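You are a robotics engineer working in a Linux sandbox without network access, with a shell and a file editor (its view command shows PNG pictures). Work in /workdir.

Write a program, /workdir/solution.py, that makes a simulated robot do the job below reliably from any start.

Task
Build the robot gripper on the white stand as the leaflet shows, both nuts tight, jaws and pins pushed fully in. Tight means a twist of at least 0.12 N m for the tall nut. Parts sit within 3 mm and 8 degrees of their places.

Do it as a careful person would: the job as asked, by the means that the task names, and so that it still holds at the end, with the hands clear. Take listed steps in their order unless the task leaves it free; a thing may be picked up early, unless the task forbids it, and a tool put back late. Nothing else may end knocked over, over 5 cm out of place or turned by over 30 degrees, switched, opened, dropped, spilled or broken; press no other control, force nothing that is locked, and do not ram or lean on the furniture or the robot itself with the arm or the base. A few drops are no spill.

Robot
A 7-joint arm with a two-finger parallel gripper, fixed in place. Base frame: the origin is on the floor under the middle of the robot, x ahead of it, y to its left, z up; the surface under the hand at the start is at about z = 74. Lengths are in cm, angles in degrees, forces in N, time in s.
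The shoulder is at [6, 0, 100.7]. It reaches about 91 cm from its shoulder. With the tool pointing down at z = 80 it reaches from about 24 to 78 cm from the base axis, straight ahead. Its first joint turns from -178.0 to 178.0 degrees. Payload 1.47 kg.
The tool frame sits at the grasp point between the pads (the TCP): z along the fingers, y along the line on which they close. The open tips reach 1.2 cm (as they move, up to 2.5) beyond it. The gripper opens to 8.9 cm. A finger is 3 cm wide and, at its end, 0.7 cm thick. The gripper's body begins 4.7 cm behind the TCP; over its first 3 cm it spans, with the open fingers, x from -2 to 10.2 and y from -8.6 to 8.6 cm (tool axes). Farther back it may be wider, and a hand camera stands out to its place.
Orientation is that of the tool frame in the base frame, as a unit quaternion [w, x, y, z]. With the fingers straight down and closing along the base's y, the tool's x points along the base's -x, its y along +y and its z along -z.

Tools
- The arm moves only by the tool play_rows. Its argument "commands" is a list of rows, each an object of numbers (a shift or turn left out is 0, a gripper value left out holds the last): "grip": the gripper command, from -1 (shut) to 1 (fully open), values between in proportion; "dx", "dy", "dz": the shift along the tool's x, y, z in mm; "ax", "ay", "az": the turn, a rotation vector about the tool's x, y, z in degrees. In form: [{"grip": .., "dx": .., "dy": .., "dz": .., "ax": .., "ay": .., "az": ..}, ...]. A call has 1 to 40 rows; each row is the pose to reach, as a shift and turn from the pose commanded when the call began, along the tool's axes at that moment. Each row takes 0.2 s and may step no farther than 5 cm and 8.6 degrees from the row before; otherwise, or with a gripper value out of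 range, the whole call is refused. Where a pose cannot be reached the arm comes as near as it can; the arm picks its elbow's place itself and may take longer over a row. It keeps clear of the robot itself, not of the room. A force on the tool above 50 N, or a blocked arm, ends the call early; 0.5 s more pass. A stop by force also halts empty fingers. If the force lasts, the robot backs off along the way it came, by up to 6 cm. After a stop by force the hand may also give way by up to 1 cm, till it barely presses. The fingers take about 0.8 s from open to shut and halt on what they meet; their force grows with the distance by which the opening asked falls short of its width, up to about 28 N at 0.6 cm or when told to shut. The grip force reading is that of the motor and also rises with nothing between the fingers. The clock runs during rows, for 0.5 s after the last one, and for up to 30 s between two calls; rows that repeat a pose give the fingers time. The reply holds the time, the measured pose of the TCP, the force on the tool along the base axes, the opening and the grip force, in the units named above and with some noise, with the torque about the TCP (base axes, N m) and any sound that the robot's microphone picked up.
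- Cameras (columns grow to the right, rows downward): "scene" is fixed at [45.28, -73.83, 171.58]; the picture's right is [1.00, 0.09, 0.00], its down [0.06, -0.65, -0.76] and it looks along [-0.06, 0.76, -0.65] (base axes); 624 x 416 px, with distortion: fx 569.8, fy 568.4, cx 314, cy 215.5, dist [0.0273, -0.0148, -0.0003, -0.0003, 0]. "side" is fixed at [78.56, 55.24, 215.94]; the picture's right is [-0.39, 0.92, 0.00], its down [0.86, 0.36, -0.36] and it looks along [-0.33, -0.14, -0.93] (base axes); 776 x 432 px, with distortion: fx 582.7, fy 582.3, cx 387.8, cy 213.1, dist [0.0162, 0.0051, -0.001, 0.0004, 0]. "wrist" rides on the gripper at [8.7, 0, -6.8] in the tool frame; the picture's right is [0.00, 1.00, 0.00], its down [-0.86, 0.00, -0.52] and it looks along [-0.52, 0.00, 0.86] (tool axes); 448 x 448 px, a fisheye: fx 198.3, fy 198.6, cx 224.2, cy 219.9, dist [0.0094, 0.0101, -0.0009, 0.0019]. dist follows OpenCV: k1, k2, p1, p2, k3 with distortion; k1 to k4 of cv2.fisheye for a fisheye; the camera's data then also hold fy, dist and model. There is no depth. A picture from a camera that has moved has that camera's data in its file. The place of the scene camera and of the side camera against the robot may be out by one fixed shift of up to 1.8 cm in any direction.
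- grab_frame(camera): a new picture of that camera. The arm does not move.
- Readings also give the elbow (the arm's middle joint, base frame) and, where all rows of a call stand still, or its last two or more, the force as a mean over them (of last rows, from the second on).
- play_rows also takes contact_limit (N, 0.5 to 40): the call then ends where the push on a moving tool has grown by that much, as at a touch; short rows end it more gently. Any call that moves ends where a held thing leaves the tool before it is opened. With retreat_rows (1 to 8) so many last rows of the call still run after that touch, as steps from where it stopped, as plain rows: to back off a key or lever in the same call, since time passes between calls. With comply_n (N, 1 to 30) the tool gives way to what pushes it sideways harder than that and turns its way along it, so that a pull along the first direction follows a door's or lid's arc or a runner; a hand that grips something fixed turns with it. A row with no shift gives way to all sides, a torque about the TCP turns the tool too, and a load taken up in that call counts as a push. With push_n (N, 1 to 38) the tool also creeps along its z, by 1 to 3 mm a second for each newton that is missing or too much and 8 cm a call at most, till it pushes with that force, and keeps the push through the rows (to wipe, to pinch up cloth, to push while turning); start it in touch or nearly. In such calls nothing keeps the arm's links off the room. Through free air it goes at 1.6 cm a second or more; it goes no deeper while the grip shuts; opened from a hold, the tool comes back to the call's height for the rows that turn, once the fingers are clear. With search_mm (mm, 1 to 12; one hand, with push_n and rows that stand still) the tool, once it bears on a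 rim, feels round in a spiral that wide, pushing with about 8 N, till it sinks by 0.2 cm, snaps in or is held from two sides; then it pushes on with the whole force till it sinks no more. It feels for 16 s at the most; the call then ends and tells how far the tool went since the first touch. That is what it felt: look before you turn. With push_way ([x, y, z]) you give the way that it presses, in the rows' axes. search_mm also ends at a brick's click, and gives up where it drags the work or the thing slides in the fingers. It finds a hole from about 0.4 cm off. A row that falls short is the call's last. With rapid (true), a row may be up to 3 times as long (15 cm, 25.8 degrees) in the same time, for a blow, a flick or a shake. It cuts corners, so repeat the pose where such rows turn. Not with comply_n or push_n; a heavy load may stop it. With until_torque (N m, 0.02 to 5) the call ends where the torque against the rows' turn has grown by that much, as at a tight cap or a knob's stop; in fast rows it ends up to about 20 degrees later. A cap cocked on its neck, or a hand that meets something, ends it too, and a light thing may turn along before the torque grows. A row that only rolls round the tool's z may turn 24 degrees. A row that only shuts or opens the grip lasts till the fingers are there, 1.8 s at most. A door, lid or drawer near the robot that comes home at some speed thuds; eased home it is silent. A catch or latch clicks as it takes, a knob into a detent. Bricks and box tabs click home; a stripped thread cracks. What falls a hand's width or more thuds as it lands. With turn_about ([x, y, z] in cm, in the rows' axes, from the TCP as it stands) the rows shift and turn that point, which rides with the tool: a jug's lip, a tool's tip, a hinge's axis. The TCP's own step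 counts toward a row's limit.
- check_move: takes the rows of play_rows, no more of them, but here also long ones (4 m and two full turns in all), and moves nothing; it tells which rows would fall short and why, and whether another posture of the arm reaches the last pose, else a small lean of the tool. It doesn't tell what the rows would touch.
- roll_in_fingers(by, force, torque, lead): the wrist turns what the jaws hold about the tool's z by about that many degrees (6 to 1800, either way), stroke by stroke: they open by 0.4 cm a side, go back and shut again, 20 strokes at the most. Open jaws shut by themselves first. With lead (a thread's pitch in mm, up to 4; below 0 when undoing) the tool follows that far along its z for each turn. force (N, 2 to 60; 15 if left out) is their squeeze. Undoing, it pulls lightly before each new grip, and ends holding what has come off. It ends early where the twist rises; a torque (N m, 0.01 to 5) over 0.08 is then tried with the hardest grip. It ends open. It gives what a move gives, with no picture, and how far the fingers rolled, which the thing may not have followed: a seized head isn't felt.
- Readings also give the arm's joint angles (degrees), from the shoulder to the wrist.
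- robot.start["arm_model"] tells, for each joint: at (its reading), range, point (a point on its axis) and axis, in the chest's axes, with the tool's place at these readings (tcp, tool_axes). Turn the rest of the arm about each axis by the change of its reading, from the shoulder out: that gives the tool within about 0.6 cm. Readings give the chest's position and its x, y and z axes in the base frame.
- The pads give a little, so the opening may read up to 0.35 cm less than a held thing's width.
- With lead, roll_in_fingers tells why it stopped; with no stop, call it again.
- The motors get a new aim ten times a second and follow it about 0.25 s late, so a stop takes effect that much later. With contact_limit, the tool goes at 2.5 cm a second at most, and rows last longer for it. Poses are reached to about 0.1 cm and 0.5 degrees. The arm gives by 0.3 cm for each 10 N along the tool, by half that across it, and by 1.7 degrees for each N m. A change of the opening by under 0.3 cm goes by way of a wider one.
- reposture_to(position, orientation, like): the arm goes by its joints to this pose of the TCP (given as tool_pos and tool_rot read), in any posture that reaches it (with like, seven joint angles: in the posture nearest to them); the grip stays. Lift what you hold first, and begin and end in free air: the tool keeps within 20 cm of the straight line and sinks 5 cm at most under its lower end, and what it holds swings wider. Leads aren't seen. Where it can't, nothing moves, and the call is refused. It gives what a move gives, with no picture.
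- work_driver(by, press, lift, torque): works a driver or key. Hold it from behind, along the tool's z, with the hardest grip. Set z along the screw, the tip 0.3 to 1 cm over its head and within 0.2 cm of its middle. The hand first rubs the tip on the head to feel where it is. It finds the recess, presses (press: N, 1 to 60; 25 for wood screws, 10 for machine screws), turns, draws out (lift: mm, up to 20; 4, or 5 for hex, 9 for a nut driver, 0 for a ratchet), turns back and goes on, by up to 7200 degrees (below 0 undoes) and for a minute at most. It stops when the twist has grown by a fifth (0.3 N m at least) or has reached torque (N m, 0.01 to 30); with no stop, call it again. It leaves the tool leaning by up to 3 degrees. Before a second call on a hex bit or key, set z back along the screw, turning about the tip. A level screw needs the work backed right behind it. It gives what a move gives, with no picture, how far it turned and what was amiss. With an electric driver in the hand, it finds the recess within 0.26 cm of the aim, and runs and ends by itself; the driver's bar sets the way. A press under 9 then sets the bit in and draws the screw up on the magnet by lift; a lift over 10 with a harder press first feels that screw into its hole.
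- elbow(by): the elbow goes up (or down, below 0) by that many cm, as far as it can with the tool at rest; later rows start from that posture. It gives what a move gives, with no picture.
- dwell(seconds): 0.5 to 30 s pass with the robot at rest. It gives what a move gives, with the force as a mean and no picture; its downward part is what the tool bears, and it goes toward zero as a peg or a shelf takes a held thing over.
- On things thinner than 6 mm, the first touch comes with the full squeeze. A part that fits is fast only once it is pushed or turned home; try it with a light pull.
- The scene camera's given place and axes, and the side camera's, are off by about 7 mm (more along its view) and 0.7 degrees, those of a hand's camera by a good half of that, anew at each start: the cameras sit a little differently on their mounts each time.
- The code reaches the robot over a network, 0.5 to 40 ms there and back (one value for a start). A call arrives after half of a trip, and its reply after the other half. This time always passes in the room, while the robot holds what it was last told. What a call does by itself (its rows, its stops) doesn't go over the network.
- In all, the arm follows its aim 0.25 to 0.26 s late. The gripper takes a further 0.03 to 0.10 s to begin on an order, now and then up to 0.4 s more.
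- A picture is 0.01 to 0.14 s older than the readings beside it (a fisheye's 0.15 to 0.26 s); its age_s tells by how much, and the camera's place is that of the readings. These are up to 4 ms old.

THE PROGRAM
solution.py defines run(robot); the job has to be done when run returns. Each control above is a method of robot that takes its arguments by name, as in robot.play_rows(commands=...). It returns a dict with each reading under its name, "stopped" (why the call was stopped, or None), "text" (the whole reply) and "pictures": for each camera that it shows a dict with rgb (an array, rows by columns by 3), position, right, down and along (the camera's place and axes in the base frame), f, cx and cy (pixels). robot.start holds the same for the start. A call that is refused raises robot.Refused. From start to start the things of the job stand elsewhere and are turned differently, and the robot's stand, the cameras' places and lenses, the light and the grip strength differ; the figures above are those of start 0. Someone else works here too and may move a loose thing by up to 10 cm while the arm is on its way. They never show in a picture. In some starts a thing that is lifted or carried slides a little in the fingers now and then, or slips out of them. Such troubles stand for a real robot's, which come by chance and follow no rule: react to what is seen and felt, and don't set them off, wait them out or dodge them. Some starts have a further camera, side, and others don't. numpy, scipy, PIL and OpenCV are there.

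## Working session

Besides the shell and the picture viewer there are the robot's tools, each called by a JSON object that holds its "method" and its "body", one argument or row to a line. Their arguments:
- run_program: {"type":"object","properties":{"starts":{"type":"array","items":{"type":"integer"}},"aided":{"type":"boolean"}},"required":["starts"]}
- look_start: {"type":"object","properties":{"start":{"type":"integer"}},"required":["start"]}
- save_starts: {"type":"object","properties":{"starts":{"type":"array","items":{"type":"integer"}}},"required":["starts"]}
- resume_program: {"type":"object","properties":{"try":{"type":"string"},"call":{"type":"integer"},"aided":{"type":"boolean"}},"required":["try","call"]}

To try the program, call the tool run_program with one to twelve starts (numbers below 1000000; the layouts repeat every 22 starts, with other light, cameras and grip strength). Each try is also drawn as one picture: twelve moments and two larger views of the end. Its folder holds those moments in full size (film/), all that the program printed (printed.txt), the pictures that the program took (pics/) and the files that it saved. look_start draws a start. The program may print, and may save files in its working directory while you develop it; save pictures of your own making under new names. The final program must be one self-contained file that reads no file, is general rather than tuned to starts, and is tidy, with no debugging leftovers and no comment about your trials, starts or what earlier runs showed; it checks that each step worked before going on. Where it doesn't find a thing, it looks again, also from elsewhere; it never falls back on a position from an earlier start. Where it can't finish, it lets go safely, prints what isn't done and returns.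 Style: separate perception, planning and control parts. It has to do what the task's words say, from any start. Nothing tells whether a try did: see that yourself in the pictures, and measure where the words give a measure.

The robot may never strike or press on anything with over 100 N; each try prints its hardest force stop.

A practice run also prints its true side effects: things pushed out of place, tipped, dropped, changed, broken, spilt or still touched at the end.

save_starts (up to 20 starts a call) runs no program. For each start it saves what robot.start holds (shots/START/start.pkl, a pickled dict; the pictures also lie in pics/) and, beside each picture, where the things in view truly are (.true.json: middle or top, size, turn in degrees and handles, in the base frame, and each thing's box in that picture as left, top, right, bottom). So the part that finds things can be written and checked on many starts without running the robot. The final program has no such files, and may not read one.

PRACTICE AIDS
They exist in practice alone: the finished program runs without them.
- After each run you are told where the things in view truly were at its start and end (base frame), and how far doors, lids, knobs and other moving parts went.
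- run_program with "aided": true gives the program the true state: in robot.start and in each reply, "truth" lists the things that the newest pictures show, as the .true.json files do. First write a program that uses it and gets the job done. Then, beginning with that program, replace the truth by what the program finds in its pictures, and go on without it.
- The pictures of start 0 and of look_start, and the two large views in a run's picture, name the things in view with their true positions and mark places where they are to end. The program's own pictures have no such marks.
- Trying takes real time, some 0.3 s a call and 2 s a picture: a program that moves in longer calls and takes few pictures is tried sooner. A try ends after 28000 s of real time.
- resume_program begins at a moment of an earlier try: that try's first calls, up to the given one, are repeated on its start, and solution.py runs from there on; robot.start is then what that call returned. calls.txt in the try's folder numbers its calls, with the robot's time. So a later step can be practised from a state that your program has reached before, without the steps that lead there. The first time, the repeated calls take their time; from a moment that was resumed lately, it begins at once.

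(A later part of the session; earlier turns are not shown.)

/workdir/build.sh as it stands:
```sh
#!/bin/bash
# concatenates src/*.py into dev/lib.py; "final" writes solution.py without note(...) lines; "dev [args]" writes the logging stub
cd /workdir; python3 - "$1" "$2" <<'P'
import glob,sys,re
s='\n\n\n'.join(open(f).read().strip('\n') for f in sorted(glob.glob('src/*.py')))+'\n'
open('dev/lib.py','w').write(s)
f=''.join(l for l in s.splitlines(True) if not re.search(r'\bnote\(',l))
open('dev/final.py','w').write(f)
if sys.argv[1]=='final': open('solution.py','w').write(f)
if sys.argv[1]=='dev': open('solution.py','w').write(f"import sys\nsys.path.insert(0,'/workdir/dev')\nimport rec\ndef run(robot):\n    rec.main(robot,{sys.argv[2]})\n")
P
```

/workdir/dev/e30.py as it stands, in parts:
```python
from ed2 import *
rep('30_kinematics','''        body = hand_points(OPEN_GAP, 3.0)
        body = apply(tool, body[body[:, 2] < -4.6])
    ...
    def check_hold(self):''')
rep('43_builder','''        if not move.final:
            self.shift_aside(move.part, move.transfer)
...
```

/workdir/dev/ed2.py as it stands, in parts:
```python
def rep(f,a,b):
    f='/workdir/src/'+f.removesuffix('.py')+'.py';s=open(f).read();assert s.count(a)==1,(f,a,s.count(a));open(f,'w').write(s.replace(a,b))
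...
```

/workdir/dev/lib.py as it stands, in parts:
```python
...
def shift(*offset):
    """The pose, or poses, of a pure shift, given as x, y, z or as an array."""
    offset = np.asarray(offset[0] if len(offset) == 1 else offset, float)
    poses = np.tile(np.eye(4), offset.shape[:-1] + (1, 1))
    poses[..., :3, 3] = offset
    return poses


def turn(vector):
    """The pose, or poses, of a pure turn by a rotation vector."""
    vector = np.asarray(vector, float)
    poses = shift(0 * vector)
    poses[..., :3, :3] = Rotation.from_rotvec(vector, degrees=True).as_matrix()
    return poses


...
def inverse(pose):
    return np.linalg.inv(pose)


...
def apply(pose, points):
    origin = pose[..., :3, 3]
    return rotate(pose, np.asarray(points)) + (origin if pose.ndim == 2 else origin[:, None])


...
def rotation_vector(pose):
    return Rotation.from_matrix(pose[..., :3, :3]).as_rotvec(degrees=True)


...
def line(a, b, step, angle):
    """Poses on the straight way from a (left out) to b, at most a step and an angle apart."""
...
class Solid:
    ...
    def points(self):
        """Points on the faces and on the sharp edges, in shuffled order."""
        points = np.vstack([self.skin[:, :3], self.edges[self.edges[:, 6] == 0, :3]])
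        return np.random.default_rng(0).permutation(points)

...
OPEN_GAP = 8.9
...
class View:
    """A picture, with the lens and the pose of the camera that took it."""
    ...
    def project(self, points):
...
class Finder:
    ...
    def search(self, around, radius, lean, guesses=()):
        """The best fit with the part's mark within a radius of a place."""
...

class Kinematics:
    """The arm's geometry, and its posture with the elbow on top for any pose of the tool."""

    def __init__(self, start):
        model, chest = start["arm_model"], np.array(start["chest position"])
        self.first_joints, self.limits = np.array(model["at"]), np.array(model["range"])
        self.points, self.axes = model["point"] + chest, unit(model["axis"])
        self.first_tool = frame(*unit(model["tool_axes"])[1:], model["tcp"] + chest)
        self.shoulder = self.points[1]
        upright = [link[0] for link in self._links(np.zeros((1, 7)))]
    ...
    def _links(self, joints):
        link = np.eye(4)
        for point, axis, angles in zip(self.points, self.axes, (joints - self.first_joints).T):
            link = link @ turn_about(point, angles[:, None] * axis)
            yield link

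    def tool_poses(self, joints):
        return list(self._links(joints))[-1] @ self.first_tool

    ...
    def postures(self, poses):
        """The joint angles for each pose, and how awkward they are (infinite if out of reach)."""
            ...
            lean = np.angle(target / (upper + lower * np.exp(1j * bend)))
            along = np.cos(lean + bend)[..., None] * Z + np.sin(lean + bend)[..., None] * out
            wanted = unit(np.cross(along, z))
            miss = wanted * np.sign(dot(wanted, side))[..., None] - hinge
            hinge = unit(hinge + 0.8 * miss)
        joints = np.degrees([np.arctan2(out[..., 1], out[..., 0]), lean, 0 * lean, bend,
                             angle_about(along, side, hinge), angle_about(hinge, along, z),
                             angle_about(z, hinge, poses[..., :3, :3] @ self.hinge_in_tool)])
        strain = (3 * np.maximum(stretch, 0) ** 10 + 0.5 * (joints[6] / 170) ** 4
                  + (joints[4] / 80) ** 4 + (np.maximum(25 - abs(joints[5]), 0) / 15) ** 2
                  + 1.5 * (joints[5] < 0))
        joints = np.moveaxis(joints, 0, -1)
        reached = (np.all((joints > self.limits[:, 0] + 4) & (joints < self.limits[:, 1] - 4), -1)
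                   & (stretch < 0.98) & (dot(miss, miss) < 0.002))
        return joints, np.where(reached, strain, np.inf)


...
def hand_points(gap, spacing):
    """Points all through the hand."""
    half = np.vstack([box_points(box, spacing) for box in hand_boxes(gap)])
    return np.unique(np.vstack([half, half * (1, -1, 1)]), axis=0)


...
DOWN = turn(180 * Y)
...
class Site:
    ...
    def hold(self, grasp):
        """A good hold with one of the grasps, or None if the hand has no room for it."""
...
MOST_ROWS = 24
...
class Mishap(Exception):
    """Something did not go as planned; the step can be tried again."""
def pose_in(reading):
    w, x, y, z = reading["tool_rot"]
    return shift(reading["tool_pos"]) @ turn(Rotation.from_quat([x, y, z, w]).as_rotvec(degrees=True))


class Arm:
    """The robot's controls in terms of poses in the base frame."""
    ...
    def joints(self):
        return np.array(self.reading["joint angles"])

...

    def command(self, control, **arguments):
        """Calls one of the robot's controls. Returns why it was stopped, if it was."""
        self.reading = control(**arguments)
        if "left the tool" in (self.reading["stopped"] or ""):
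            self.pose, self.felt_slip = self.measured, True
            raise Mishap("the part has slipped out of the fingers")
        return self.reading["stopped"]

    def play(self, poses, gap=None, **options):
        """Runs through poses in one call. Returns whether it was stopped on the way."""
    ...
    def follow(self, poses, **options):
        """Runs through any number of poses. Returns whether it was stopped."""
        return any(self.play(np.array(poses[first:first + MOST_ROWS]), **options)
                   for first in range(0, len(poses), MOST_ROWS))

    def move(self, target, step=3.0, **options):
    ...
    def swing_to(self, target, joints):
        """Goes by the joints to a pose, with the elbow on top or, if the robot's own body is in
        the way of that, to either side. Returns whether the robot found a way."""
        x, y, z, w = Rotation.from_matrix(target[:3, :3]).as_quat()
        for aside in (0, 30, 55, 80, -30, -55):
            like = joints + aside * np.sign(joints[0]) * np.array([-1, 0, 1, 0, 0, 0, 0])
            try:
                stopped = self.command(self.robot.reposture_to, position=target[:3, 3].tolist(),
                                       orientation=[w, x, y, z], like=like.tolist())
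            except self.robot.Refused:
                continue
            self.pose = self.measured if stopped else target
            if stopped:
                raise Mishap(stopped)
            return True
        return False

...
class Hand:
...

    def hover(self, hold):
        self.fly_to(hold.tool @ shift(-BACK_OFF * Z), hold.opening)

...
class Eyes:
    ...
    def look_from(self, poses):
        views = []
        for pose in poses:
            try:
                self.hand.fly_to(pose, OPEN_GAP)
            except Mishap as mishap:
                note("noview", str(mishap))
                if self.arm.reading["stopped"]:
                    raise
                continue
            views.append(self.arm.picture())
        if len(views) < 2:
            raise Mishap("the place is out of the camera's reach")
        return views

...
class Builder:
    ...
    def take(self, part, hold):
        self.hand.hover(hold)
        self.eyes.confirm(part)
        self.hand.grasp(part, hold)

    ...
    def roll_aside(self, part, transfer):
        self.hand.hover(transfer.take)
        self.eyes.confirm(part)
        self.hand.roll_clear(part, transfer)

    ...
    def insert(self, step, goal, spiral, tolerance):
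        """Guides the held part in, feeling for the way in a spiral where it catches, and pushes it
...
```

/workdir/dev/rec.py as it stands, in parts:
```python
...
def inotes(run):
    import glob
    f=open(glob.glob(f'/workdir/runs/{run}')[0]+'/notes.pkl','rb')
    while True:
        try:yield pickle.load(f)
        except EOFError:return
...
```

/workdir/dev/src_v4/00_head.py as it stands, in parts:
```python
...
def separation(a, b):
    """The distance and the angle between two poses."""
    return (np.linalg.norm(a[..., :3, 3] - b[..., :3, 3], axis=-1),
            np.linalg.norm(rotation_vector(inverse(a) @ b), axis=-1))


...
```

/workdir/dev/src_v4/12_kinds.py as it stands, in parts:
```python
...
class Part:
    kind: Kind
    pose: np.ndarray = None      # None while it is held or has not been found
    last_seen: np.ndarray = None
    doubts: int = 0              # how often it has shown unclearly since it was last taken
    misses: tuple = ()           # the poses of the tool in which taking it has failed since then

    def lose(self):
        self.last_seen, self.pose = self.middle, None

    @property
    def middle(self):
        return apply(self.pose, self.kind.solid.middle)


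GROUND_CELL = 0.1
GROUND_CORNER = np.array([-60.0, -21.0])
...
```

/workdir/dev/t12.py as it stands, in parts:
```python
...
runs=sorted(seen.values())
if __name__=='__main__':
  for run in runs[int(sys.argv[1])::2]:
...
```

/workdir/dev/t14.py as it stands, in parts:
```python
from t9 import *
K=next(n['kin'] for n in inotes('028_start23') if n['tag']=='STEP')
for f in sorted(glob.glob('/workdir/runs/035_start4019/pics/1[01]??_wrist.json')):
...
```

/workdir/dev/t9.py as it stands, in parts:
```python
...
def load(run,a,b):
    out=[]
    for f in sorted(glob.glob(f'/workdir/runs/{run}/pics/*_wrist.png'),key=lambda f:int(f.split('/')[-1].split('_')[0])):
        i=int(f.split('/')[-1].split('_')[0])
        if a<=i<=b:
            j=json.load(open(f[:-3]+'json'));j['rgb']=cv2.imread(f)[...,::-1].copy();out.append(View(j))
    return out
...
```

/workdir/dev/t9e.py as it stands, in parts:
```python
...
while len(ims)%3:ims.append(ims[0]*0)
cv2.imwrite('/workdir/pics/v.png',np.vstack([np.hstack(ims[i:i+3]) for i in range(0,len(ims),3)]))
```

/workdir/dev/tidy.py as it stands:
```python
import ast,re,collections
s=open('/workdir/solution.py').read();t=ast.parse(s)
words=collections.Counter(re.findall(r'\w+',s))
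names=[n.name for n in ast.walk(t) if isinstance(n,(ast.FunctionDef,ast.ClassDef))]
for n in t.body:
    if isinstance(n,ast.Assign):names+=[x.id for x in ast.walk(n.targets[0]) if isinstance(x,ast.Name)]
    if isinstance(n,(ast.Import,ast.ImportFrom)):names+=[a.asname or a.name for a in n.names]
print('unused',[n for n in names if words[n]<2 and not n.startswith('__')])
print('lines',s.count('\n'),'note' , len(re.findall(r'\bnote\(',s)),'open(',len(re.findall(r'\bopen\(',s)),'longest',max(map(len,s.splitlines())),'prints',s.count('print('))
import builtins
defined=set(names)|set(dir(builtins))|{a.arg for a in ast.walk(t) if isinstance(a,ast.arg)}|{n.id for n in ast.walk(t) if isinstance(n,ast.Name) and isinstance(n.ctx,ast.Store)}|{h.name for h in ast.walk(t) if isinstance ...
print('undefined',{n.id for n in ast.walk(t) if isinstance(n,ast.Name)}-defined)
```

```bash
cd /workdir && cat > solution.py <<'EOF'
import sys
sys.path.insert(0,'/workdir/dev')
import rec,lib,pickle,time
from lib import *
def rows_to(a,poses):
    return [dict(zip(("dx","dy","dz","ax","ay","az"),np.r_[10*p[:3,3],rotation_vector(p)].tolist())) for p in inverse(a)@poses]
def run(robot):
    lib.note=lambda *a,**k:None
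    K=Kinematics(robot.start);arm=Arm(robot)
    P=shift(42,25,108)@turn(215*Z)@DOWN
    print(arm.swing_to(P,K.postures(P)[0]),arm.joints,K.hand,K.upper_arm,K.forearm)
    rng=np.random.default_rng(int(robot.start['tool_pos'][0]*100)%1000);out=[];t=time.time()
    while len(out)<450:
        b=rng.uniform(-75,135);r=rng.uniform(24,58)
        lean=rng.uniform(0,62) if rng.random()<.4 else rng.uniform(35,62);az=b+rng.normal(0,55)
        T=shift(K.shoulder[0]+r*np.cos(np.radians(b)),r*np.sin(np.radians(b)),rng.uniform(76,94))@turn(az*Z)@turn(-lean*Y)@turn(rng.uniform(0,360)*Z)@DOWN
        j,s=K.postures(T)
        if np.isinf(s) or apply(T,hand_points(OPEN_GAP,3.0))[:,2].min()<73:continue
        path=K.tool_poses(np.linspace(arm.joints,j,12)[1:]);path[-1]=T
        try:txt=robot.check_move(commands=rows_to(P,path))['text']
        except robot.Refused as e:txt='REF '+str(e)
        out.append((T,j,s,txt));pickle.dump(out,open('map.pkl','wb'))
EOF
```

```text
(no output)
```

{"method": "run_program", "body": {
  "starts": [4017,4019],
  "aided": true
}}

```text
start 4017: the program ran to its end; ended at 21 s after 451 calls; force stops 0; side effects: none; picture: runs/037_start4017/film.png
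truly, at the start (base frame, cm): adapter plate middle [13.7, 59.0, 74.5], turned 2.0 degrees; flat gasket middle [-15.8, 49.4, 75.8], turned 0.0 degrees; gripper housing middle [-24.9, 39.7, 76.6], turned 21.0 degrees; return spring middle [0.6, 35.4, 74.8], turned -96.0 degrees; gripper piston middle [-9.2, 52.5, 76.5], turned -63.0 degrees; piston sensor middle [-3.9, 46.5, 77.0], turned 74.0 degrees; jaw guide middle [36.1, 44.4, 75.8], turned 103.0 degrees; base jaw middle [15.0, 44.2, 76.0], turned 102.0 degrees; gripper finger middle [7.0, 60.5, 77.1], turned -50.0 degrees; locking pin middle [1.0, 52.0, 75.7], turned 2.0 degrees; finger pad middle [31.3, 57.1, 75.8], turned 86.0 degrees; base jaw middle [8.3, 37.5, 76.0], turned -69.0 degrees; gripper finger middle [45.5, 38.7, 77.9], turned -159.0 degrees; locking pin middle [51.5, 33.1, 74.7], turned -129.0 degrees; finger pad middle [39.9, 54.1, 75.8], turned 53.0 degrees; tall nut middle [28.1, 29.2, 75.3], turned -96.0 degrees
truly, at the end (base frame, cm): adapter plate middle [13.7, 59.0, 74.5], turned 2.0 degrees; flat gasket middle [-15.8, 49.4, 75.8], turned 0.0 degrees; gripper housing middle [-24.9, 39.7, 76.6], turned 21.0 degrees; return spring middle [0.6, 35.4, 74.8], turned -96.0 degrees; gripper piston middle [-9.2, 52.5, 76.5], turned -63.0 degrees; piston sensor middle [-3.9, 46.5, 77.0], turned 74.0 degrees; jaw guide middle [36.1, 44.4, 75.8], turned 103.0 degrees; base jaw middle [15.0, 44.2, 76.0], turned 102.0 degrees; gripper finger middle [7.0, 60.5, 77.1], turned -50.0 degrees; locking pin middle [1.0, 52.0, 75.7], turned 2.0 degrees; finger pad middle [31.3, 57.1, 75.8], turned 86.0 degrees; base jaw middle [8.3, 37.5, 76.0], turned -69.0 degrees; gripper finger middle [45.5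, 38.7, 77.9], turned -159.0 degrees; locking pin middle [51.5, 33.1, 74.7], turned -129.0 degrees; finger pad middle [39.9, 54.1, 75.8], turned 53.0 degrees; tall nut middle [28.1, 29.2, 75.3], turned -96.0 degrees
True [ 37.5  -8.   -2.3 107.1  -0.5  80.7   0.3] [-7.6   0.01 24.68] (29.297723997110623+5.246397586316439j) (34.24870688892679-7.751817029199344j)

start 4019: the program ran to its end; ended at 13 s after 451 calls; force stops 0; side effects: none; picture: runs/037_start4019/film.png
truly, at the start (base frame, cm): adapter plate middle [45.3, 37.7, 75.2], turned -95.0 degrees; flat gasket middle [50.0, 54.5, 75.7], turned -88.0 degrees; gripper housing middle [49.9, 64.3, 76.6], turned -82.0 degrees; return spring middle [58.2, 34.9, 74.8], turned -61.0 degrees; gripper piston middle [32.0, 33.8, 75.7], turned -140.0 degrees; piston sensor middle [61.9, 45.3, 76.2], turned -94.0 degrees; jaw guide middle [54.1, 18.6, 75.9], turned -38.0 degrees; base jaw middle [32.1, 39.6, 76.0], turned -33.0 degrees; gripper finger middle [29.2, 10.1, 75.1], turned 141.0 degrees; locking pin middle [36.7, 24.6, 74.7], turned -173.0 degrees; finger pad middle [59.7, 5.3, 75.0], turned 160.0 degrees; base jaw middle [36.7, -4.5, 76.8], turned 113.0 degrees; gripper finger middle [68.9, 0.2, 77.1], turned 9.0 degrees; locking pin middle [32.6, -13.4, 74.7], turned -142.0 degrees; finger pad middle [40.2, 21.1, 75.4], turned 104.0 degrees; tall nut middle [61.3, -3.1, 75.3], turned -96.0 degrees
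truly, at the end (base frame, cm): adapter plate middle [45.3, 37.7, 75.2], turned -95.0 degrees; flat gasket middle [50.0, 54.5, 75.7], turned -88.0 degrees; gripper housing middle [49.9, 64.3, 76.6], turned -82.0 degrees; return spring middle [58.2, 34.9, 74.8], turned -61.0 degrees; gripper piston middle [32.0, 33.8, 75.7], turned -140.0 degrees; piston sensor middle [61.9, 45.3, 76.2], turned -94.0 degrees; jaw guide middle [54.1, 18.6, 75.9], turned -38.0 degrees; base jaw middle [32.1, 39.6, 76.0], turned -33.0 degrees; gripper finger middle [29.2, 10.1, 75.1], turned 141.0 degrees; locking pin middle [36.7, 24.6, 74.7], turned -173.0 degrees; finger pad middle [59.7, 5.3, 75.0], turned 160.0 degrees; base jaw middle [36.7, -4.5, 76.8], turned 113.0 degrees; gripper finger middle [68.9, 0.2, 77.1], turned 9.0 degrees; locking pin middle [32.6, -13.4, 74.7], turned -142.0 degrees; finger pad middle [40.2, 21.1, 75.4], turned 104.0 degrees; tall nut middle [61.3, -3.1, 75.3], turned -96.0 degrees
True [ 36.6  -7.8  -1.6 106.9  -0.3  81.    0. ] [-7.6   0.   24.68] (29.295027686153915+5.2501744532466095j) (34.244496732585674-7.751403595450341j)
```

```bash
cd /workdir && ./build.sh final; cd dev; cat > t15.py <<'EOF'
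from rec import *
import re,collections
D=[x for r in('4017','4019') for x in pickle.load(open(f'/workdir/runs/037_start{r}/map.pkl','rb'))]
K=next(n['kin'] for n in inotes('028_start23') if n['tag']=='STEP')
def joint_points(j):
    L=list(K._links(np.atleast_2d(j)));return [apply(L[i],K.points[i][None])[:,0] for i in (3,5)]
if __name__=='__main__':
    print(collections.Counter(re.sub(r'rows? [\d, ]+|-?[\d.]+','',t)[:170] for *_,t in D).most_common(12))
    print([t for *_,t in D if 'short' in t][:3])
    im=np.full((900,1500,3),255,np.uint8)
    for T,j,s,t in D:
        e,w=(p[0] for p in joint_points(j))
        last=bool(re.search(r'\b11\b',t.split('(')[0]))
        c=(0,160,0) if 'every' in t else ((0,0,255) if 'another' not in t else (255,0,255)) if last else (0,200,255)
        cv2.circle(im,(int(300+w[0]*7),int(480-w[1]*7)),3,c,-1)
        cv2.circle(im,(int(800+np.hypot(w[0]-6,w[1])*11),int(880-(w[2]-80)*9)),3,c,-1) if j[0]<60 else 0
        cv2.circle(im,(int(1050+j[0]*2.4),int(400-(j[3]-80)*3.8)),3,c,-1)
    for g in range(-60,61,10):
        cv2.line(im,(300+g*7,60),(300+g*7,900),(220,220,220) if g else 0);cv2.line(im,(0,480+g*7),(720,480+g*7),(220,220,220) if g else 0)
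    for g in range(0,61,10):cv2.line(im,(800+g*11,450),(800+g*11,880),(200,200,200))
    for g in range(-90,181,30):cv2.line(im,(int(1050+g*2.4),0),(int(1050+g*2.4),400),(200,200,200) if g else 0)
    for g in range(80,181,20):cv2.line(im,(800,int(400-(g-80)*3.8)),(1500,int(400-(g-80)*3.8)),(200,200,200))
    cv2.imwrite('/workdir/pics/v.png',im)
EOF
python t15.py
```

```text
[('every row is in reach', 783), ("would fall short: (: the arm would meet the robot's body; short by  cm and  degrees; another posture of the arm reaches the last pose)", 44), ("would fall short: (: the arm would meet the robot's body; short by  cm and  degrees; no clear posture reaches the last pose from here; it does with the tool turned by [, ", 31), ('would fall short: (: joint ,  at its end ( is at the shoulder); short by  cm and  degrees; another posture of the arm reaches the last pose)', 19), ('would fall short: (: joint  at its end ( is at the shoulder); short by  cm and  degrees; another posture of the arm reaches the last pose)', 12), ("would fall short: (: the arm would meet the robot's body; short by  cm and  degrees; no clear posture reaches the last pose from here)", 10), ('would fall short: (: joint  at its end ( is at the shoulder); short by  cm and  degrees; no clear posture reaches the last pose from here; it does with the tool turned by', 1)]
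["would fall short: row 8, 9, 10, 11 (row 8: the arm would meet the robot's body; short by 0.6 cm and 53.0 degrees; another posture of the arm reaches the last pose)", "would fall short: row 11 (row 11: the arm would meet the robot's body; short by 4.0 cm and 12.0 degrees; another posture of the arm reaches the last pose)", "would fall short: row 11 (row 11: the arm would meet the robot's body; short by 3.3 cm and 13.0 degrees; no clear posture reaches the last pose from here; it does with the tool turned by [6.0, 7.0, 12.0] degrees about the base axes)"]
```

View /workdir/pics/v.png

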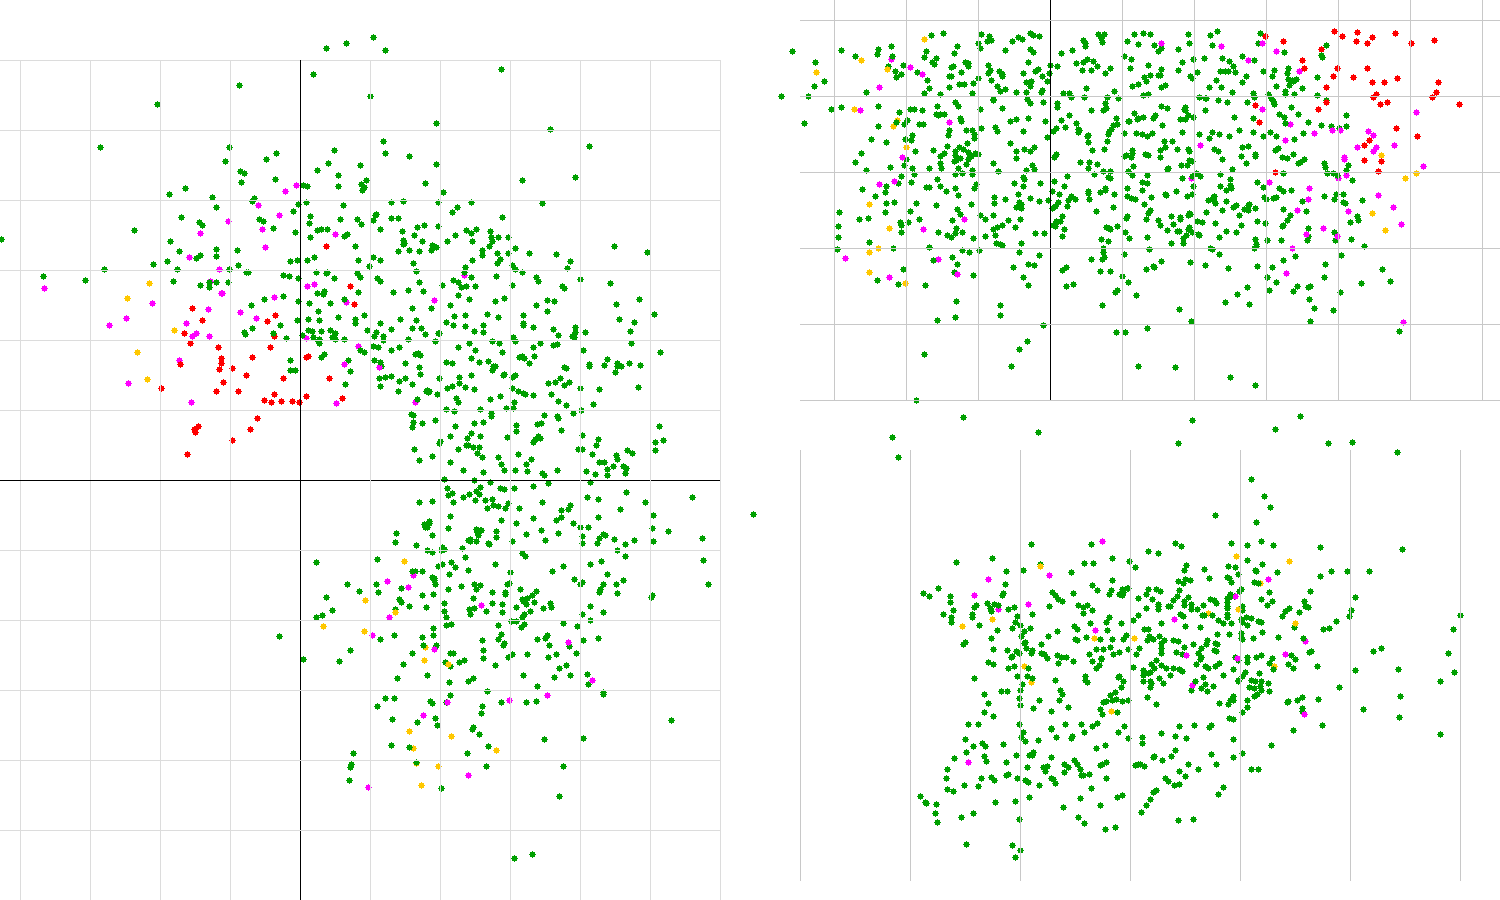

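```bash
cd /workdir/dev; cat > t16.py <<'EOF'
from t15 import *
import json
from scipy.optimize import least_squares
def V(r,c):
    j=json.load(open(f'/workdir/runs/{r}/pics/000_{c}.json'));j['rgb']=cv2.imread(f'/workdir/runs/{r}/pics/000_{c}.png');return View(j)
obs=[]
for r,c,px in (('035_start4017','scene',(195,214)),('035_start4017','wrist',(718-630,184)),('035_start4020','scene',(563,1218-840))):
    v=V(r,c);obs.append((v,np.array(px)*v.rgb.shape[0]/420))
s=least_squares(lambda p:np.concatenate([v.project(p)-q for v,q in obs]),[-8,16,72]);print('foot',s.x,s.fun)
T=np.array([d[0] for d in D]);J=np.array([d[1] for d in D])
body=np.array(["robot's body" in d[3] and bool(re.search(r'\b11\b',d[3].split('(')[0])) for d in D]);none=body&np.array(['no clear' in d[3] for d in D])
e,w=joint_points(J);fl=T[:,:3,3]-K.hand[2]*T[:,:3,2]
def seg(a,b,p):
    a,b=a[:,:2],b[:,:2];t=np.clip(dot(p-a,b-a)/(dot(b-a,b-a)+1e-9),0,1);return np.linalg.norm(a+t[:,None]*(b-a)-p,axis=1)
p=s.x[:2]
dw,df,dh,da=np.linalg.norm(w[:,:2]-p,axis=1),np.linalg.norm(fl[:,:2]-p,axis=1),seg(fl,T[:,:3,3],p),seg(e,w,p)
m=np.minimum(dw,dh)
for lo in range(0,30,2):
    k=(m>=lo)&(m<lo+2);print(lo,k.sum(),'body',body[k].sum(),'none',none[k].sum(),'|flange',((df>=lo)&(df<lo+2)).sum(),none[(df>=lo)&(df<lo+2)].sum(),'| forearm (m>14)',((da>=lo)&(da<lo+2)&(m>14)).sum(),body[(da>=lo)&(da<lo+2)&(m>14)].sum())
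for i in np.flatnonzero(body&(m>14)&(da>12)):print(none[i],J[i],'w %.1f f %.1f h %.1f a %.1f'%(dw[i],df[i],dh[i],da[i]),T[i,:3,3],D[i][3][17:45])
Q=pose_in({'tool_pos':[31.4,19.96,92.34],'tool_rot':[-0.084,0.876,0.06,0.471]})
for j in ([71.7,-11.6,15.6,175,84.6,-50.9,-12.6],K.postures(Q)[0]):
    a,b=joint_points(np.array(j));print(a,b,np.linalg.norm(b[0,:2]-p),Q[:3,3]-K.hand[2]*Q[:3,2])
EOF
python t16.py
```

```text
foot [-10.81  16.02  73.65] [ 3.82  0.28 -0.06 -3.12  0.38 -3.6 ]
0 10 body 9 none 9 |flange 2 2 | forearm (m>14) 3 0
2 10 body 10 none 10 |flange 5 4 | forearm (m>14) 11 1
4 12 body 9 none 8 |flange 9 9 | forearm (m>14) 9 3
6 15 body 14 none 10 |flange 12 11 | forearm (m>14) 11 2
8 15 body 7 none 2 |flange 5 0 | forearm (m>14) 11 1
10 14 body 3 none 1 |flange 9 3 | forearm (m>14) 19 3
12 19 body 3 none 0 |flange 14 3 | forearm (m>14) 18 3
14 22 body 4 none 0 |flange 18 2 | forearm (m>14) 33 4
16 26 body 5 none 0 |flange 16 3 | forearm (m>14) 42 3
18 13 body 4 none 0 |flange 22 1 | forearm (m>14) 43 1
20 20 body 3 none 1 |flange 23 1 | forearm (m>14) 64 1
22 22 body 2 none 0 |flange 18 0 | forearm (m>14) 104 2
24 30 body 1 none 0 |flange 23 2 | forearm (m>14) 60 0
26 23 body 3 none 0 |flange 21 0 | forearm (m>14) 64 1
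28 29 body 1 none 0 |flange 16 0 | forearm (m>14) 42 0
False [ 103.31   18.75    0.    129.93  -47.86   65.65 -161.22] w 23.1 f 26.8 h 26.8 a 12.7 [11.54 38.93 80.17]  row 8, 9, 10, 11 (row 8: th
False [  82.88  -16.68   -0.    169.25  -68.86   53.63 -163.25] w 19.4 f 17.4 h 17.4 a 18.7 [23.19 21.96 82.47]  row 8, 9, 10, 11 (row 8: th
False [  59.1     1.17    0.    138.18  -79.98   34.95 -115.91] w 36.7 f 36.5 h 36.5 a 22.7 [37.85 38.05 89.4 ]  row 10, 11 (row 10: the arm
False [ 101.11   12.34    0.    119.87  -50.03   77.87 -146.59] w 26.6 f 31.6 h 31.6 a 13.4 [14.94 44.13 91.73]  row 9, 10, 11 (row 9: the a
False [ 100.04    2.18    0.    152.48  -23.09   17.46 -129.22] w 16.6 f 19.6 h 19.6 a 13.7 [-0.72 38.36 78.74]  row 10, 11 (row 10: the arm
False [  98.74    7.96    0.    113.42    9.95   57.53 -131.7 ] w 28.0 f 35.0 h 34.3 a 14.2 [-4.55 49.7  93.46]  row 11 (row 11: the arm wou
False [  71.53  -25.3    -0.    173.1   -73.86   28.26 -116.44] w 22.2 f 18.1 h 18.1 a 21.0 [19.86 26.33 82.39]  row 10, 11 (row 10: the arm
False [ 91.46   6.72   0.   137.27 -68.07  65.06 -86.37] w 24.8 f 27.2 h 27.2 a 16.4 [22.78 39.87 87.83]  row 11 (row 11: the arm wou
False [  46.55   13.3     0.    173.78   79.89  -43.8  -154.64] w 27.8 f 33.2 h 33.2 a 26.0 [34.32 -2.43 80.12]  row 11 (row 11: the arm wou
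False [  62.72  -11.87   -0.    146.87  -71.55   36.56 -160.59] w 31.5 f 31.5 h 31.5 a 22.3 [33.47 35.47 92.57]  row 9, 10, 11 (row 9: the a
False [  88.55  -11.27   -0.    156.35  -29.97   63.04 -158.76] w 19.8 f 22.3 h 22.3 a 17.2 [15.82 22.25 82.89]  row 9, 10, 11 (row 9: the a
False [  88.52    1.52    0.    173.87   69.54  -51.82 -157.42] w 17.2 f 21.7 h 21.7 a 17.2 [29.22 25.06 87.77]  row 11 (row 11: the arm wou
True [  93.81    0.94    0.    139.83  -78.54   20.8  -151.39] w 22.6 f 21.0 h 21.0 a 15.7 [ 4.33 49.45 88.14]  row 8, 9, 10, 11 (row 8: th
False [  98.06  -12.28   -0.    148.26  -44.15   60.84 -134.43] w 17.5 f 20.4 h 20.4 a 14.4 [13.81 33.46 88.9 ]  row 9, 10, 11 (row 9: the a
False [  94.4    41.6     0.    171.75   -5.51  -89.89 -152.74] w 16.7 f 15.7 h 15.2 a 15.5 [ 0.88 35.42 79.06]  row 11 (row 11: the arm wou
[[  4.35  -0.46 130.4 ]] [[ 6.91 16.42 99.71]] 17.717048067243258 [ 11.28  14.93 105.72]
[[  5.96  -0.51 130.44]] [[ 6.9  16.42 99.69]] 17.708771870878305 [ 11.28  14.93 105.72]
```

```bash
cd /workdir/dev; cat >> t16.py <<'EOF'
print('----')
k=np.flatnonzero((J[:,3]>168)&(m>20)&(J[:,0]<70))
print([(int(J[i,3]),int(J[i,4]),'BODY' if body[i] else '') for i in k[np.argsort(J[k,4])]])
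EOF
python t16.py | sed -n '/----/,$p'; cat ../src/32_steps.py | sed -n '/^class Planner/,$p'; grep -n "misses" ../src/*.py
```

```text
----
[(176, -85, ''), (171, -78, ''), (172, -76, ''), (169, -74, ''), (171, -74, ''), (174, -72, ''), (168, -72, ''), (168, -71, ''), (172, -69, ''), (173, -68, ''), (174, -68, ''), (171, -68, ''), (176, -67, ''), (175, -66, ''), (171, -64, ''), (168, -63, ''), (168, -61, ''), (174, -57, ''), (168, -51, ''), (176, -51, ''), (176, -49, ''), (173, -43, ''), (171, -42, ''), (175, -41, ''), (169, -39, ''), (174, -34, ''), (168, -34, ''), (170, -30, ''), (175, -29, ''), (171, -25, ''), (170, -16, ''), (176, -1, ''), (172, -1, ''), (168, 0, ''), (170, 0, ''), (169, 2, ''), (176, 4, ''), (168, 9, ''), (173, 12, ''), (168, 16, ''), (176, 17, ''), (172, 18, ''), (174, 21, ''), (175, 22, ''), (169, 26, ''), (172, 30, ''), (173, 32, ''), (172, 32, ''), (175, 41, ''), (173, 45, ''), (174, 47, ''), (176, 49, ''), (170, 52, ''), (171, 52, ''), (168, 53, ''), (173, 54, ''), (175, 54, ''), (169, 56, ''), (175, 57, ''), (172, 60, ''), (169, 61, ''), (172, 62, ''), (169, 71, ''), (168, 75, ''), (174, 78, ''), (173, 79, 'BODY'), (173, 81, ''), (171, 83, ''), (176, 85, ''), (169, 87, ''), (174, 89, '')]
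class Planner:
    """Chooses the moves that bring the parts to their seats."""

    def __init__(self, kinematics, scene):
        self.kinematics, self.scene = kinematics, scene

    def part_for(self, step):
        """The part to use for a step: of two alike, the one nearer to the seat."""
        seat = step.seat_in(self.scene)[:3, 3]
        parts = [part for part in self.scene.parts
                 if part.kind.name == step.kind and part not in self.scene.fitted.values()]
        return min(parts, key=lambda part: -1 if part.pose is None else np.linalg.norm(part.middle - seat))

    def next_move(self, step, part):
        """The move that brings a step's part to its seat, or else one that prepares for that."""
        seat_pose = step.seat_in(self.scene)
        if step.has_begun(part, self.scene):
            transfer = plan_transfer(self._source(part), self._seat(step, part))
            return transfer and Move(part, self._without_turning(part, transfer), True)
        for other in self._in_the_way(part, part.pose, 5 * Z) + self._in_the_way(
                part, seat_pose, -(step.travel + step.drop + 1) * step.way_in(self.scene)):
            if transfer := self.set_aside(other):
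                return Move(other, transfer)
        source, seat = self._source(part), self._seat(step, part)
        direct = plan_transfer(source, seat)
        if direct and direct.cost < EASY_COST:
            return Move(part, direct, True)
        if transfer := self._set_ready(part, source, seat, direct.cost if direct else np.inf):
            return Move(part, transfer)
        if direct:
            return Move(part, direct, True)
        if transfer := self._tip_up(part, source, seat) or self._turn_over(part, source, seat):
            return Move(part, transfer)

        def nearness(other):
            return min(np.linalg.norm(other.middle - place) for place in (part.middle, seat_pose[:3, 3]))

        for other in sorted(self.scene.loose(), key=nearness):
            if other is not part and nearness(other) < 6 + other.kind.solid.reach:
                if transfer := self.set_aside(other):
                    return Move(other, transfer)
        if transfers := list(islice(self._to_free_spots(part, source, part.kind.rests), 6)):
            return Move(part, transfers[CHANCE.integers(len(transfers))])
        can_roll = part.kind.symmetry == ROUND and abs(part.pose[2, 2]) < 0.5
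        if can_roll and (transfer := plan_rolling(self.kinematics, self.scene, part)):
            return Move(part, transfer, rolled=True)
        return None

    def set_aside(self, part):
        """A transfer to a free spot that leaves the part as nearly upright as one grasp can."""
        return next(self._to_free_spots(part, self._source(part), part.kind.rests), None)

    def put_back(self, part, tool, in_hand, width):
        """A hold with which the part in the hand can be left on a free spot."""
        choices = inverse(in_hand)[None], np.array([width]), np.zeros(1)
        places = self._free_poses(part, tool[:3, 3], (*part.kind.rests, -in_hand[2, :3]))
        holds = (self._site(part, shift(height * Z) @ poses, choices=choices).hold(0)
                 for poses, height in product(places, RELEASE_HEIGHTS))
        return next(filter(None, holds), None)

    def will_be_walled_in(self, part):
        """Whether a part lies so near the stand that the growing gripper will hinder its taking."""
        if np.linalg.norm((part.middle - self.scene.stand[:3, 3])[:2]) > 10 + part.kind.solid.reach:
            return False
        later = Scene(self.scene.stand, self.scene.leaflet, [part])
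        planner = Planner(self.kinematics, later)
        now = planner.set_aside(part)
        last = max(index for index, step in enumerate(STEPS) if step.kind == part.kind.name)
        for step in STEPS[:last]:
            later.fitted[step.title] = Part(KINDS[step.kind], step.seat_in(later))
            later.parts.append(later.fitted[step.title])
        then = planner.set_aside(part)
        return now is not None and (then is None or then.cost > now.cost + 1)

    def _site(self, part, poses, **options):
        return Site(self.kinematics, Obstacles(self.scene, part), part.kind, poses, **options)

    def _source(self, part):
        return self._site(part, equivalents(part.kind, part.pose), misses=part.misses)

    def _seat(self, step, part):
        way = step.way_in(self.scene)
        poses = equivalents(part.kind, shift(-step.drop * way) @ step.seat_in(self.scene))
        site = self._site(part, poses, way=step.stand_off(self.scene),
                          steepest=1 if step.screwed else STEEPEST_LEAN)
        if step.screwed:
            site.costs[np.abs(site.grasps[:, 0, 3]) > 0.01] = np.inf
        return site

    @staticmethod
    def _without_turning(part, transfer):
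        """The transfer with the part taken from the same side as it is left."""
        leave = transfer.leave
        pose = shift(part.middle - apply(leave.part, part.kind.solid.middle)) @ leave.part
        return replace(transfer, take=replace(leave, part=pose, tool=pose @ inverse(leave.part) @ leave.tool))

    def _free_poses(self, part, origin, rests):
        spots = list(free_spots(self.kinematics, self.scene, part, origin, 3))
        return [resting_poses(part.kind, rest, spot, self.scene.stand)
                for rest, spot in product(rests, spots)]

    def _to_free_spots(self, part, source, rests, limit=np.inf):
        """Transfers that leave a part on a free spot, each in a clearly different way."""
        for poses in self._free_poses(part, part.middle, rests) if source.is_open() else ():
            while len(poses) and (transfer := self._to_poses(part, source, poses, limit)):
                yield transfer
                poses = poses[[attitude_difference(part.kind, pose, transfer.leave.part) > 70
                               for pose in poses]]

    def _to_poses(self, part, source, poses, limit):
        """A transfer to one of some poses or, if that allows a much better grasp, to just over it."""
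        best = None
        for height in RELEASE_HEIGHTS:
            best = plan_transfer(source, self._site(part, shift(height * Z) @ poses), limit) or best
            limit = min(limit, best.cost if best else np.inf) - 1.2
            if limit < 3:
                break
        return best

    def _after(self, part, transfer):
        return self._site(part, equivalents(part.kind, settled(part.kind, transfer.leave.part, self.scene)))

    def _set_ready(self, part, source, seat, limit=np.inf, lean=(0, 0, 0)):
        """A transfer to a free spot from where the part goes to its seat well under a cost limit."""
        up = rotate(turn(lean), part.kind.rests[0])
        transfers = self._to_free_spots(part, source, [up], limit + 1)
        return next((transfer for transfer in islice(transfers, 6)
                     if plan_transfer(self._after(part, transfer), seat, limit - REGRASP_COST)), None)

    def _tip_up(self, part, source, seat):
        """The same where the hand cannot turn the part all the way: it is left to fall on its foot."""
        lean = part.kind.steadiness * unit(swing(Z, part.pose[2, :3]))
        return self._set_ready(part, source, seat, lean=lean) if part.kind.steadiness else None

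    def _turn_over(self, part, source, seat):
        """A transfer to a free spot from where one more sets the part ready."""
        transfers = self._to_free_spots(part, source, part.kind.rests)
        return next((transfer for transfer in islice(transfers, 18 if seat.is_open() else 0)
                     if self._set_ready(part, self._after(part, transfer), seat)), None)

    def _in_the_way(self, part, pose, way):
        """The loose parts that this one would upset if it moved from a pose along a way."""
        points = apply(pose, part.kind.solid.points[:300]) + np.linspace(0.1, 1, 10)[:, None, None] * way
        return [other for other in self.scene.loose() if other is not part
                and np.linalg.norm((other.middle - pose[:3, 3])[:2]) < 14
                and other.kind.solid.distance(apply(inverse(other.pose), points)).min() < -0.08]
../src/12_kinds.py:55:    misses: tuple = ()           # the poses of the tool in which taking it has failed since then
../src/31_grasps.py:111:                 choices=None, misses=()):
../src/31_grasps.py:113:        self.misses = misses
../src/31_grasps.py:126:        """What the things under the fingertips, reach, the leaflet and earlier misses add to the cost."""
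../src/31_grasps.py:136:        for miss in self.misses:
../src/32_steps.py:203:        return self._site(part, equivalents(part.kind, part.pose), misses=part.misses)
../src/41_hand.py:87:        part.misses += (hold.tool,)
../src/41_hand.py:102:        part.misses, part.doubts, arm.felt_slip = (), 0, False
```

```bash
cd /workdir/dev && cp -r ../src src_v5 && python - <<'EOF'
from ed2 import *
rep('30_kinematics','''class Kinematics:
''','''POST = np.array([-10.8, 16.0])      # where a post rises from the robot's base plate


class Kinematics:
''')
rep('30_kinematics','''        strain = (3 * np.maximum(stretch, 0) ** 10 + 0.5 * (joints[6] / 170) ** 4
                  + (joints[4] / 80) ** 4 + (np.maximum(25 - abs(joints[5]), 0) / 15) ** 2
                  + 1.5 * (joints[5] < 0))
''','''        from_post = np.linalg.norm((self.shoulder + (wrist, flange))[..., :2] - POST, axis=-1).min(0)
        strain = (3 * np.maximum(stretch, 0) ** 10 + 0.5 * (joints[6] / 170) ** 4
                  + (joints[4] / 80) ** 4 + (np.maximum(25 - abs(joints[5]), 0) / 15) ** 2
                  + 1.5 * (joints[5] < 0) + (np.maximum(joints[3] - 168, 0) / 6) ** 2
                  + (np.maximum(16 - from_post, 0) / 3) ** 2)
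''')
rep('40_arm','''    def command(self, control, **arguments):''','''    @property
    def bumped(self):
        """Whether the last call was stopped by more than the nearness of the robot's own body."""
        return bool(self.reading["stopped"]) and "robot's body" not in self.reading["stopped"]

    def command(self, control, **arguments):''')
rep('40_arm','''            if stopped:
                raise Mishap(stopped)
            return True
''','''            if self.bumped:
                raise Mishap(stopped)
            if not stopped:
                return True
''')
rep('40_arm','''        return any(self.play(np.array(poses[first:first + MOST_ROWS]), **options)
                   for first in range(0, len(poses), MOST_ROWS))
''','''        for first in range(0, len(poses), MOST_ROWS):
            distance, angle = separation(self.pose, poses[first])
            if distance > 4.9 or angle > 8.5:
                raise Mishap("the arm does not reach its aim")
            if self.play(np.array(poses[first:first + MOST_ROWS]), **options):
                return True
        return False
''')
rep('42_eyes','''                if self.arm.reading["stopped"]:
                    raise''','''                if self.arm.bumped:
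                    raise''')
rep('41_hand','''    def hover(self, hold):
        self.fly_to''','''    def hover(self, part, hold):
        """Comes to stand before a part. The hold counts as a miss until it has worked."""
        part.misses += (hold.tool,)
        self.fly_to''')
rep('41_hand','''        part.misses += (hold.tool,)
        thin =''','''        thin =''')
rep('43_builder','self.hand.hover(hold)','self.hand.hover(part, hold)')
rep('43_builder','self.hand.hover(transfer.take)','self.hand.hover(part, transfer.take)')
EOF
cd .. && ./build.sh; sed -n 48,70p src/12_kinds.py; grep -n "def line" -A12 src/00_head.py; cat dev/t7.py; python - <<'EOF'
import pickle,glob
f=sorted(glob.glob('/workdir/shots/*/start.pkl'))[0];print(pickle.load(open(f,'rb')).keys())
EOF
```

```text
@dataclass(eq=False)
class Part:
    kind: Kind
    pose: np.ndarray = None      # None while it is held or has not been found
    last_seen: np.ndarray = None
    doubts: int = 0              # how often it has shown unclearly since it was last taken
    misses: tuple = ()           # the poses of the tool in which taking it has failed since then

    def lose(self):
        self.last_seen, self.pose = self.middle, None

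    @property
    def middle(self):
        return apply(self.pose, self.kind.solid.middle)


GROUND_CELL = 0.1
GROUND_CORNER = np.array([-60.0, -21.0])


@cache
def ground_map(shrink):
96:def line(a, b, step, angle):
97-    """Poses on the straight way from a (left out) to b, at most a step and an angle apart."""
98-    distance, turned = separation(a, b)
99-    count = max(1, int(np.ceil(max(distance / step, turned / angle))))
100-    share = np.arange(1, count + 1)[:, None] / count
101-    return (shift(share * (b[:3, 3] - a[:3, 3])) @ a
102-            @ turn(share * rotation_vector(inverse(a) @ b)))
103-
104-
105-def lattice(*axes):
106-    return np.stack(np.meshgrid(*axes, indexing="ij"), -1)
107-
108-
"""planner stress test: a part lies anyhow anywhere; simulate moves"""
from rec import *
import sys,glob
rng=np.random.default_rng(int(sys.argv[1]));runs=sorted(glob.glob('/workdir/runs/015_start*'))
S={}
for d in runs:
    r=d.split('/')[-1]
    if os.path.exists(f'/tmp/st_{r}.pkl'):S[r]=pickle.load(open(f'/tmp/st_{r}.pkl','rb'));continue
    S[r]={}
    for n in inotes(r):
        if n['tag']=='STEP':S[r].setdefault(n['a'][0],(n['kin'],n['state']))
    pickle.dump(S[r],open(f'/tmp/st_{r}.pkl','wb'))
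def desc(m):
    t=m.transfer
    return f"{'' if m.final else '*'}{m.part.kind.name[:3]} c{t.cost:.1f} w{t.take.width:.1f} l{angle_between(t.take.tool[:3,2],-Z):.0f}/{angle_between(t.leave.tool[:3,2],-Z):.0f}"
import lib_v1
def risk(K,sc,m,step):
    t=m.transfer;pose=m.part.pose;m.part.pose=None
    pts=np.vstack([hand_points(round(t.take.width),3.0),apply(inverse(t.take.tool)@t.take.part,m.part.kind.solid.points[:100])]);o=[]
    for f in(lib_v1.carrying_path,carrying_path):
        P=f(K,sc,shift(1.8*Z)@t.take.tool,shift(step.stand_off(sc) if m.final else 1.8*Z)@t.leave.tool,pts)
        if P is None:o.append('-');continue
        fall=apply(P,pts)[...,2].min(1)-74;L=apply(inverse(sc.stand),P[:,:3,3]);ds=separation(P[:-1],P[1:])[0]
        o.append(f"{np.exp(-(L[1:,1]+20.5)/(1+.5*fall[1:]))@ds:.1f}")
    m.part.pose=pose
    return f"r{'>'.join(o)}"+('' if m.final else f" to{apply(inverse(sc.stand),t.leave.part[:3,3])[:2].round(0)}")
T0=time.time();cnt=0;steps=list(map(int,sys.argv[3].split(',')))
while time.time()-T0<float(sys.argv[2]):
    r=rng.choice(list(S));i=rng.choice(steps)
    if i not in S[r]:continue
    K,st=S[r][i];sc=scene_of(st);P=Planner(K,sc);step=STEPS[i];p=P.part_for(step);ri=rng.integers(len(p.kind.rests));rest=p.kind.rests[ri]
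    if ri==0 and len(p.kind.rests)>1:continue
    xy=rng.uniform((-45,-17),(45,14)) if rng.random()<.5 else rng.uniform(-14,14,2)
    spot=apply(sc.stand,np.r_[xy,0.]);reach=np.linalg.norm((spot-K.shoulder)[:2])
    if reach>77:continue
    T=settled(p.kind,shift(spot)@turn(rng.uniform(0,360)*Z)@turn(swing(rest,Z))@shift(-p.kind.solid.middle),sc)
    pts=apply(T,p.kind.solid.points)
    if np.ptp(sc.skyline(p)(pts))>.05 or pts[:,2].min()>75.2 or (sc.skyline(p)(pts)>pts[:,2].min()+.1).any():continue
    p.pose=T;out=[];t=time.time();cnt+=1;ok=False
    for k in range(6):
        m=P.next_move(step,p)
        if m is None:out.append('NONE');break
        out.append(desc(m)+' '+risk(K,sc,m,step))
        if m.final:ok=True;break
        m.part.pose=settled(m.part.kind,m.transfer.leave.part,sc)
    print('ok ' if ok else 'BAD',r[-2:],step.kind,rest.round(1),xy.round(0),round(reach),' | '.join(out),f'{time.time()-t:.0f}s',flush=True)
    if not ok:pickle.dump((r,i,T),open(f'/tmp/bad_{sys.argv[1]}_{cnt}.pkl','wb'))
dict_keys(['stopped', 'text', 'clock', 'tool_pos', 'tool_rot', 'ft_force', 'torque', 'finger_gap', 'grip_force', 'joint angles', 'elbow', 'chest position', 'chest axes', 'pictures', 'arm_model'])
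```

```bash
cd /workdir/dev && (timeout 400 python t7.py 91 300 3,4,5,7,9,11,13,15 > /tmp/b0.txt & timeout 400 python t7.py 92 300 3,4,5,7,9,11,13,15 > /tmp/b1.txt; wait); cat /tmp/b0.txt /tmp/b1.txt | cut -c1-3 | sort | uniq -c; grep -h BAD /tmp/b0.txt /tmp/b1.txt | cut -c1-250; cd .. && ./build.sh final && cp solution.py dev/final_v6.py && python dev/tidy.py
```

```text
    138 ok 
unused []
lines 2802 note 0 open( 0 longest 113 prints 2
undefined set()
```

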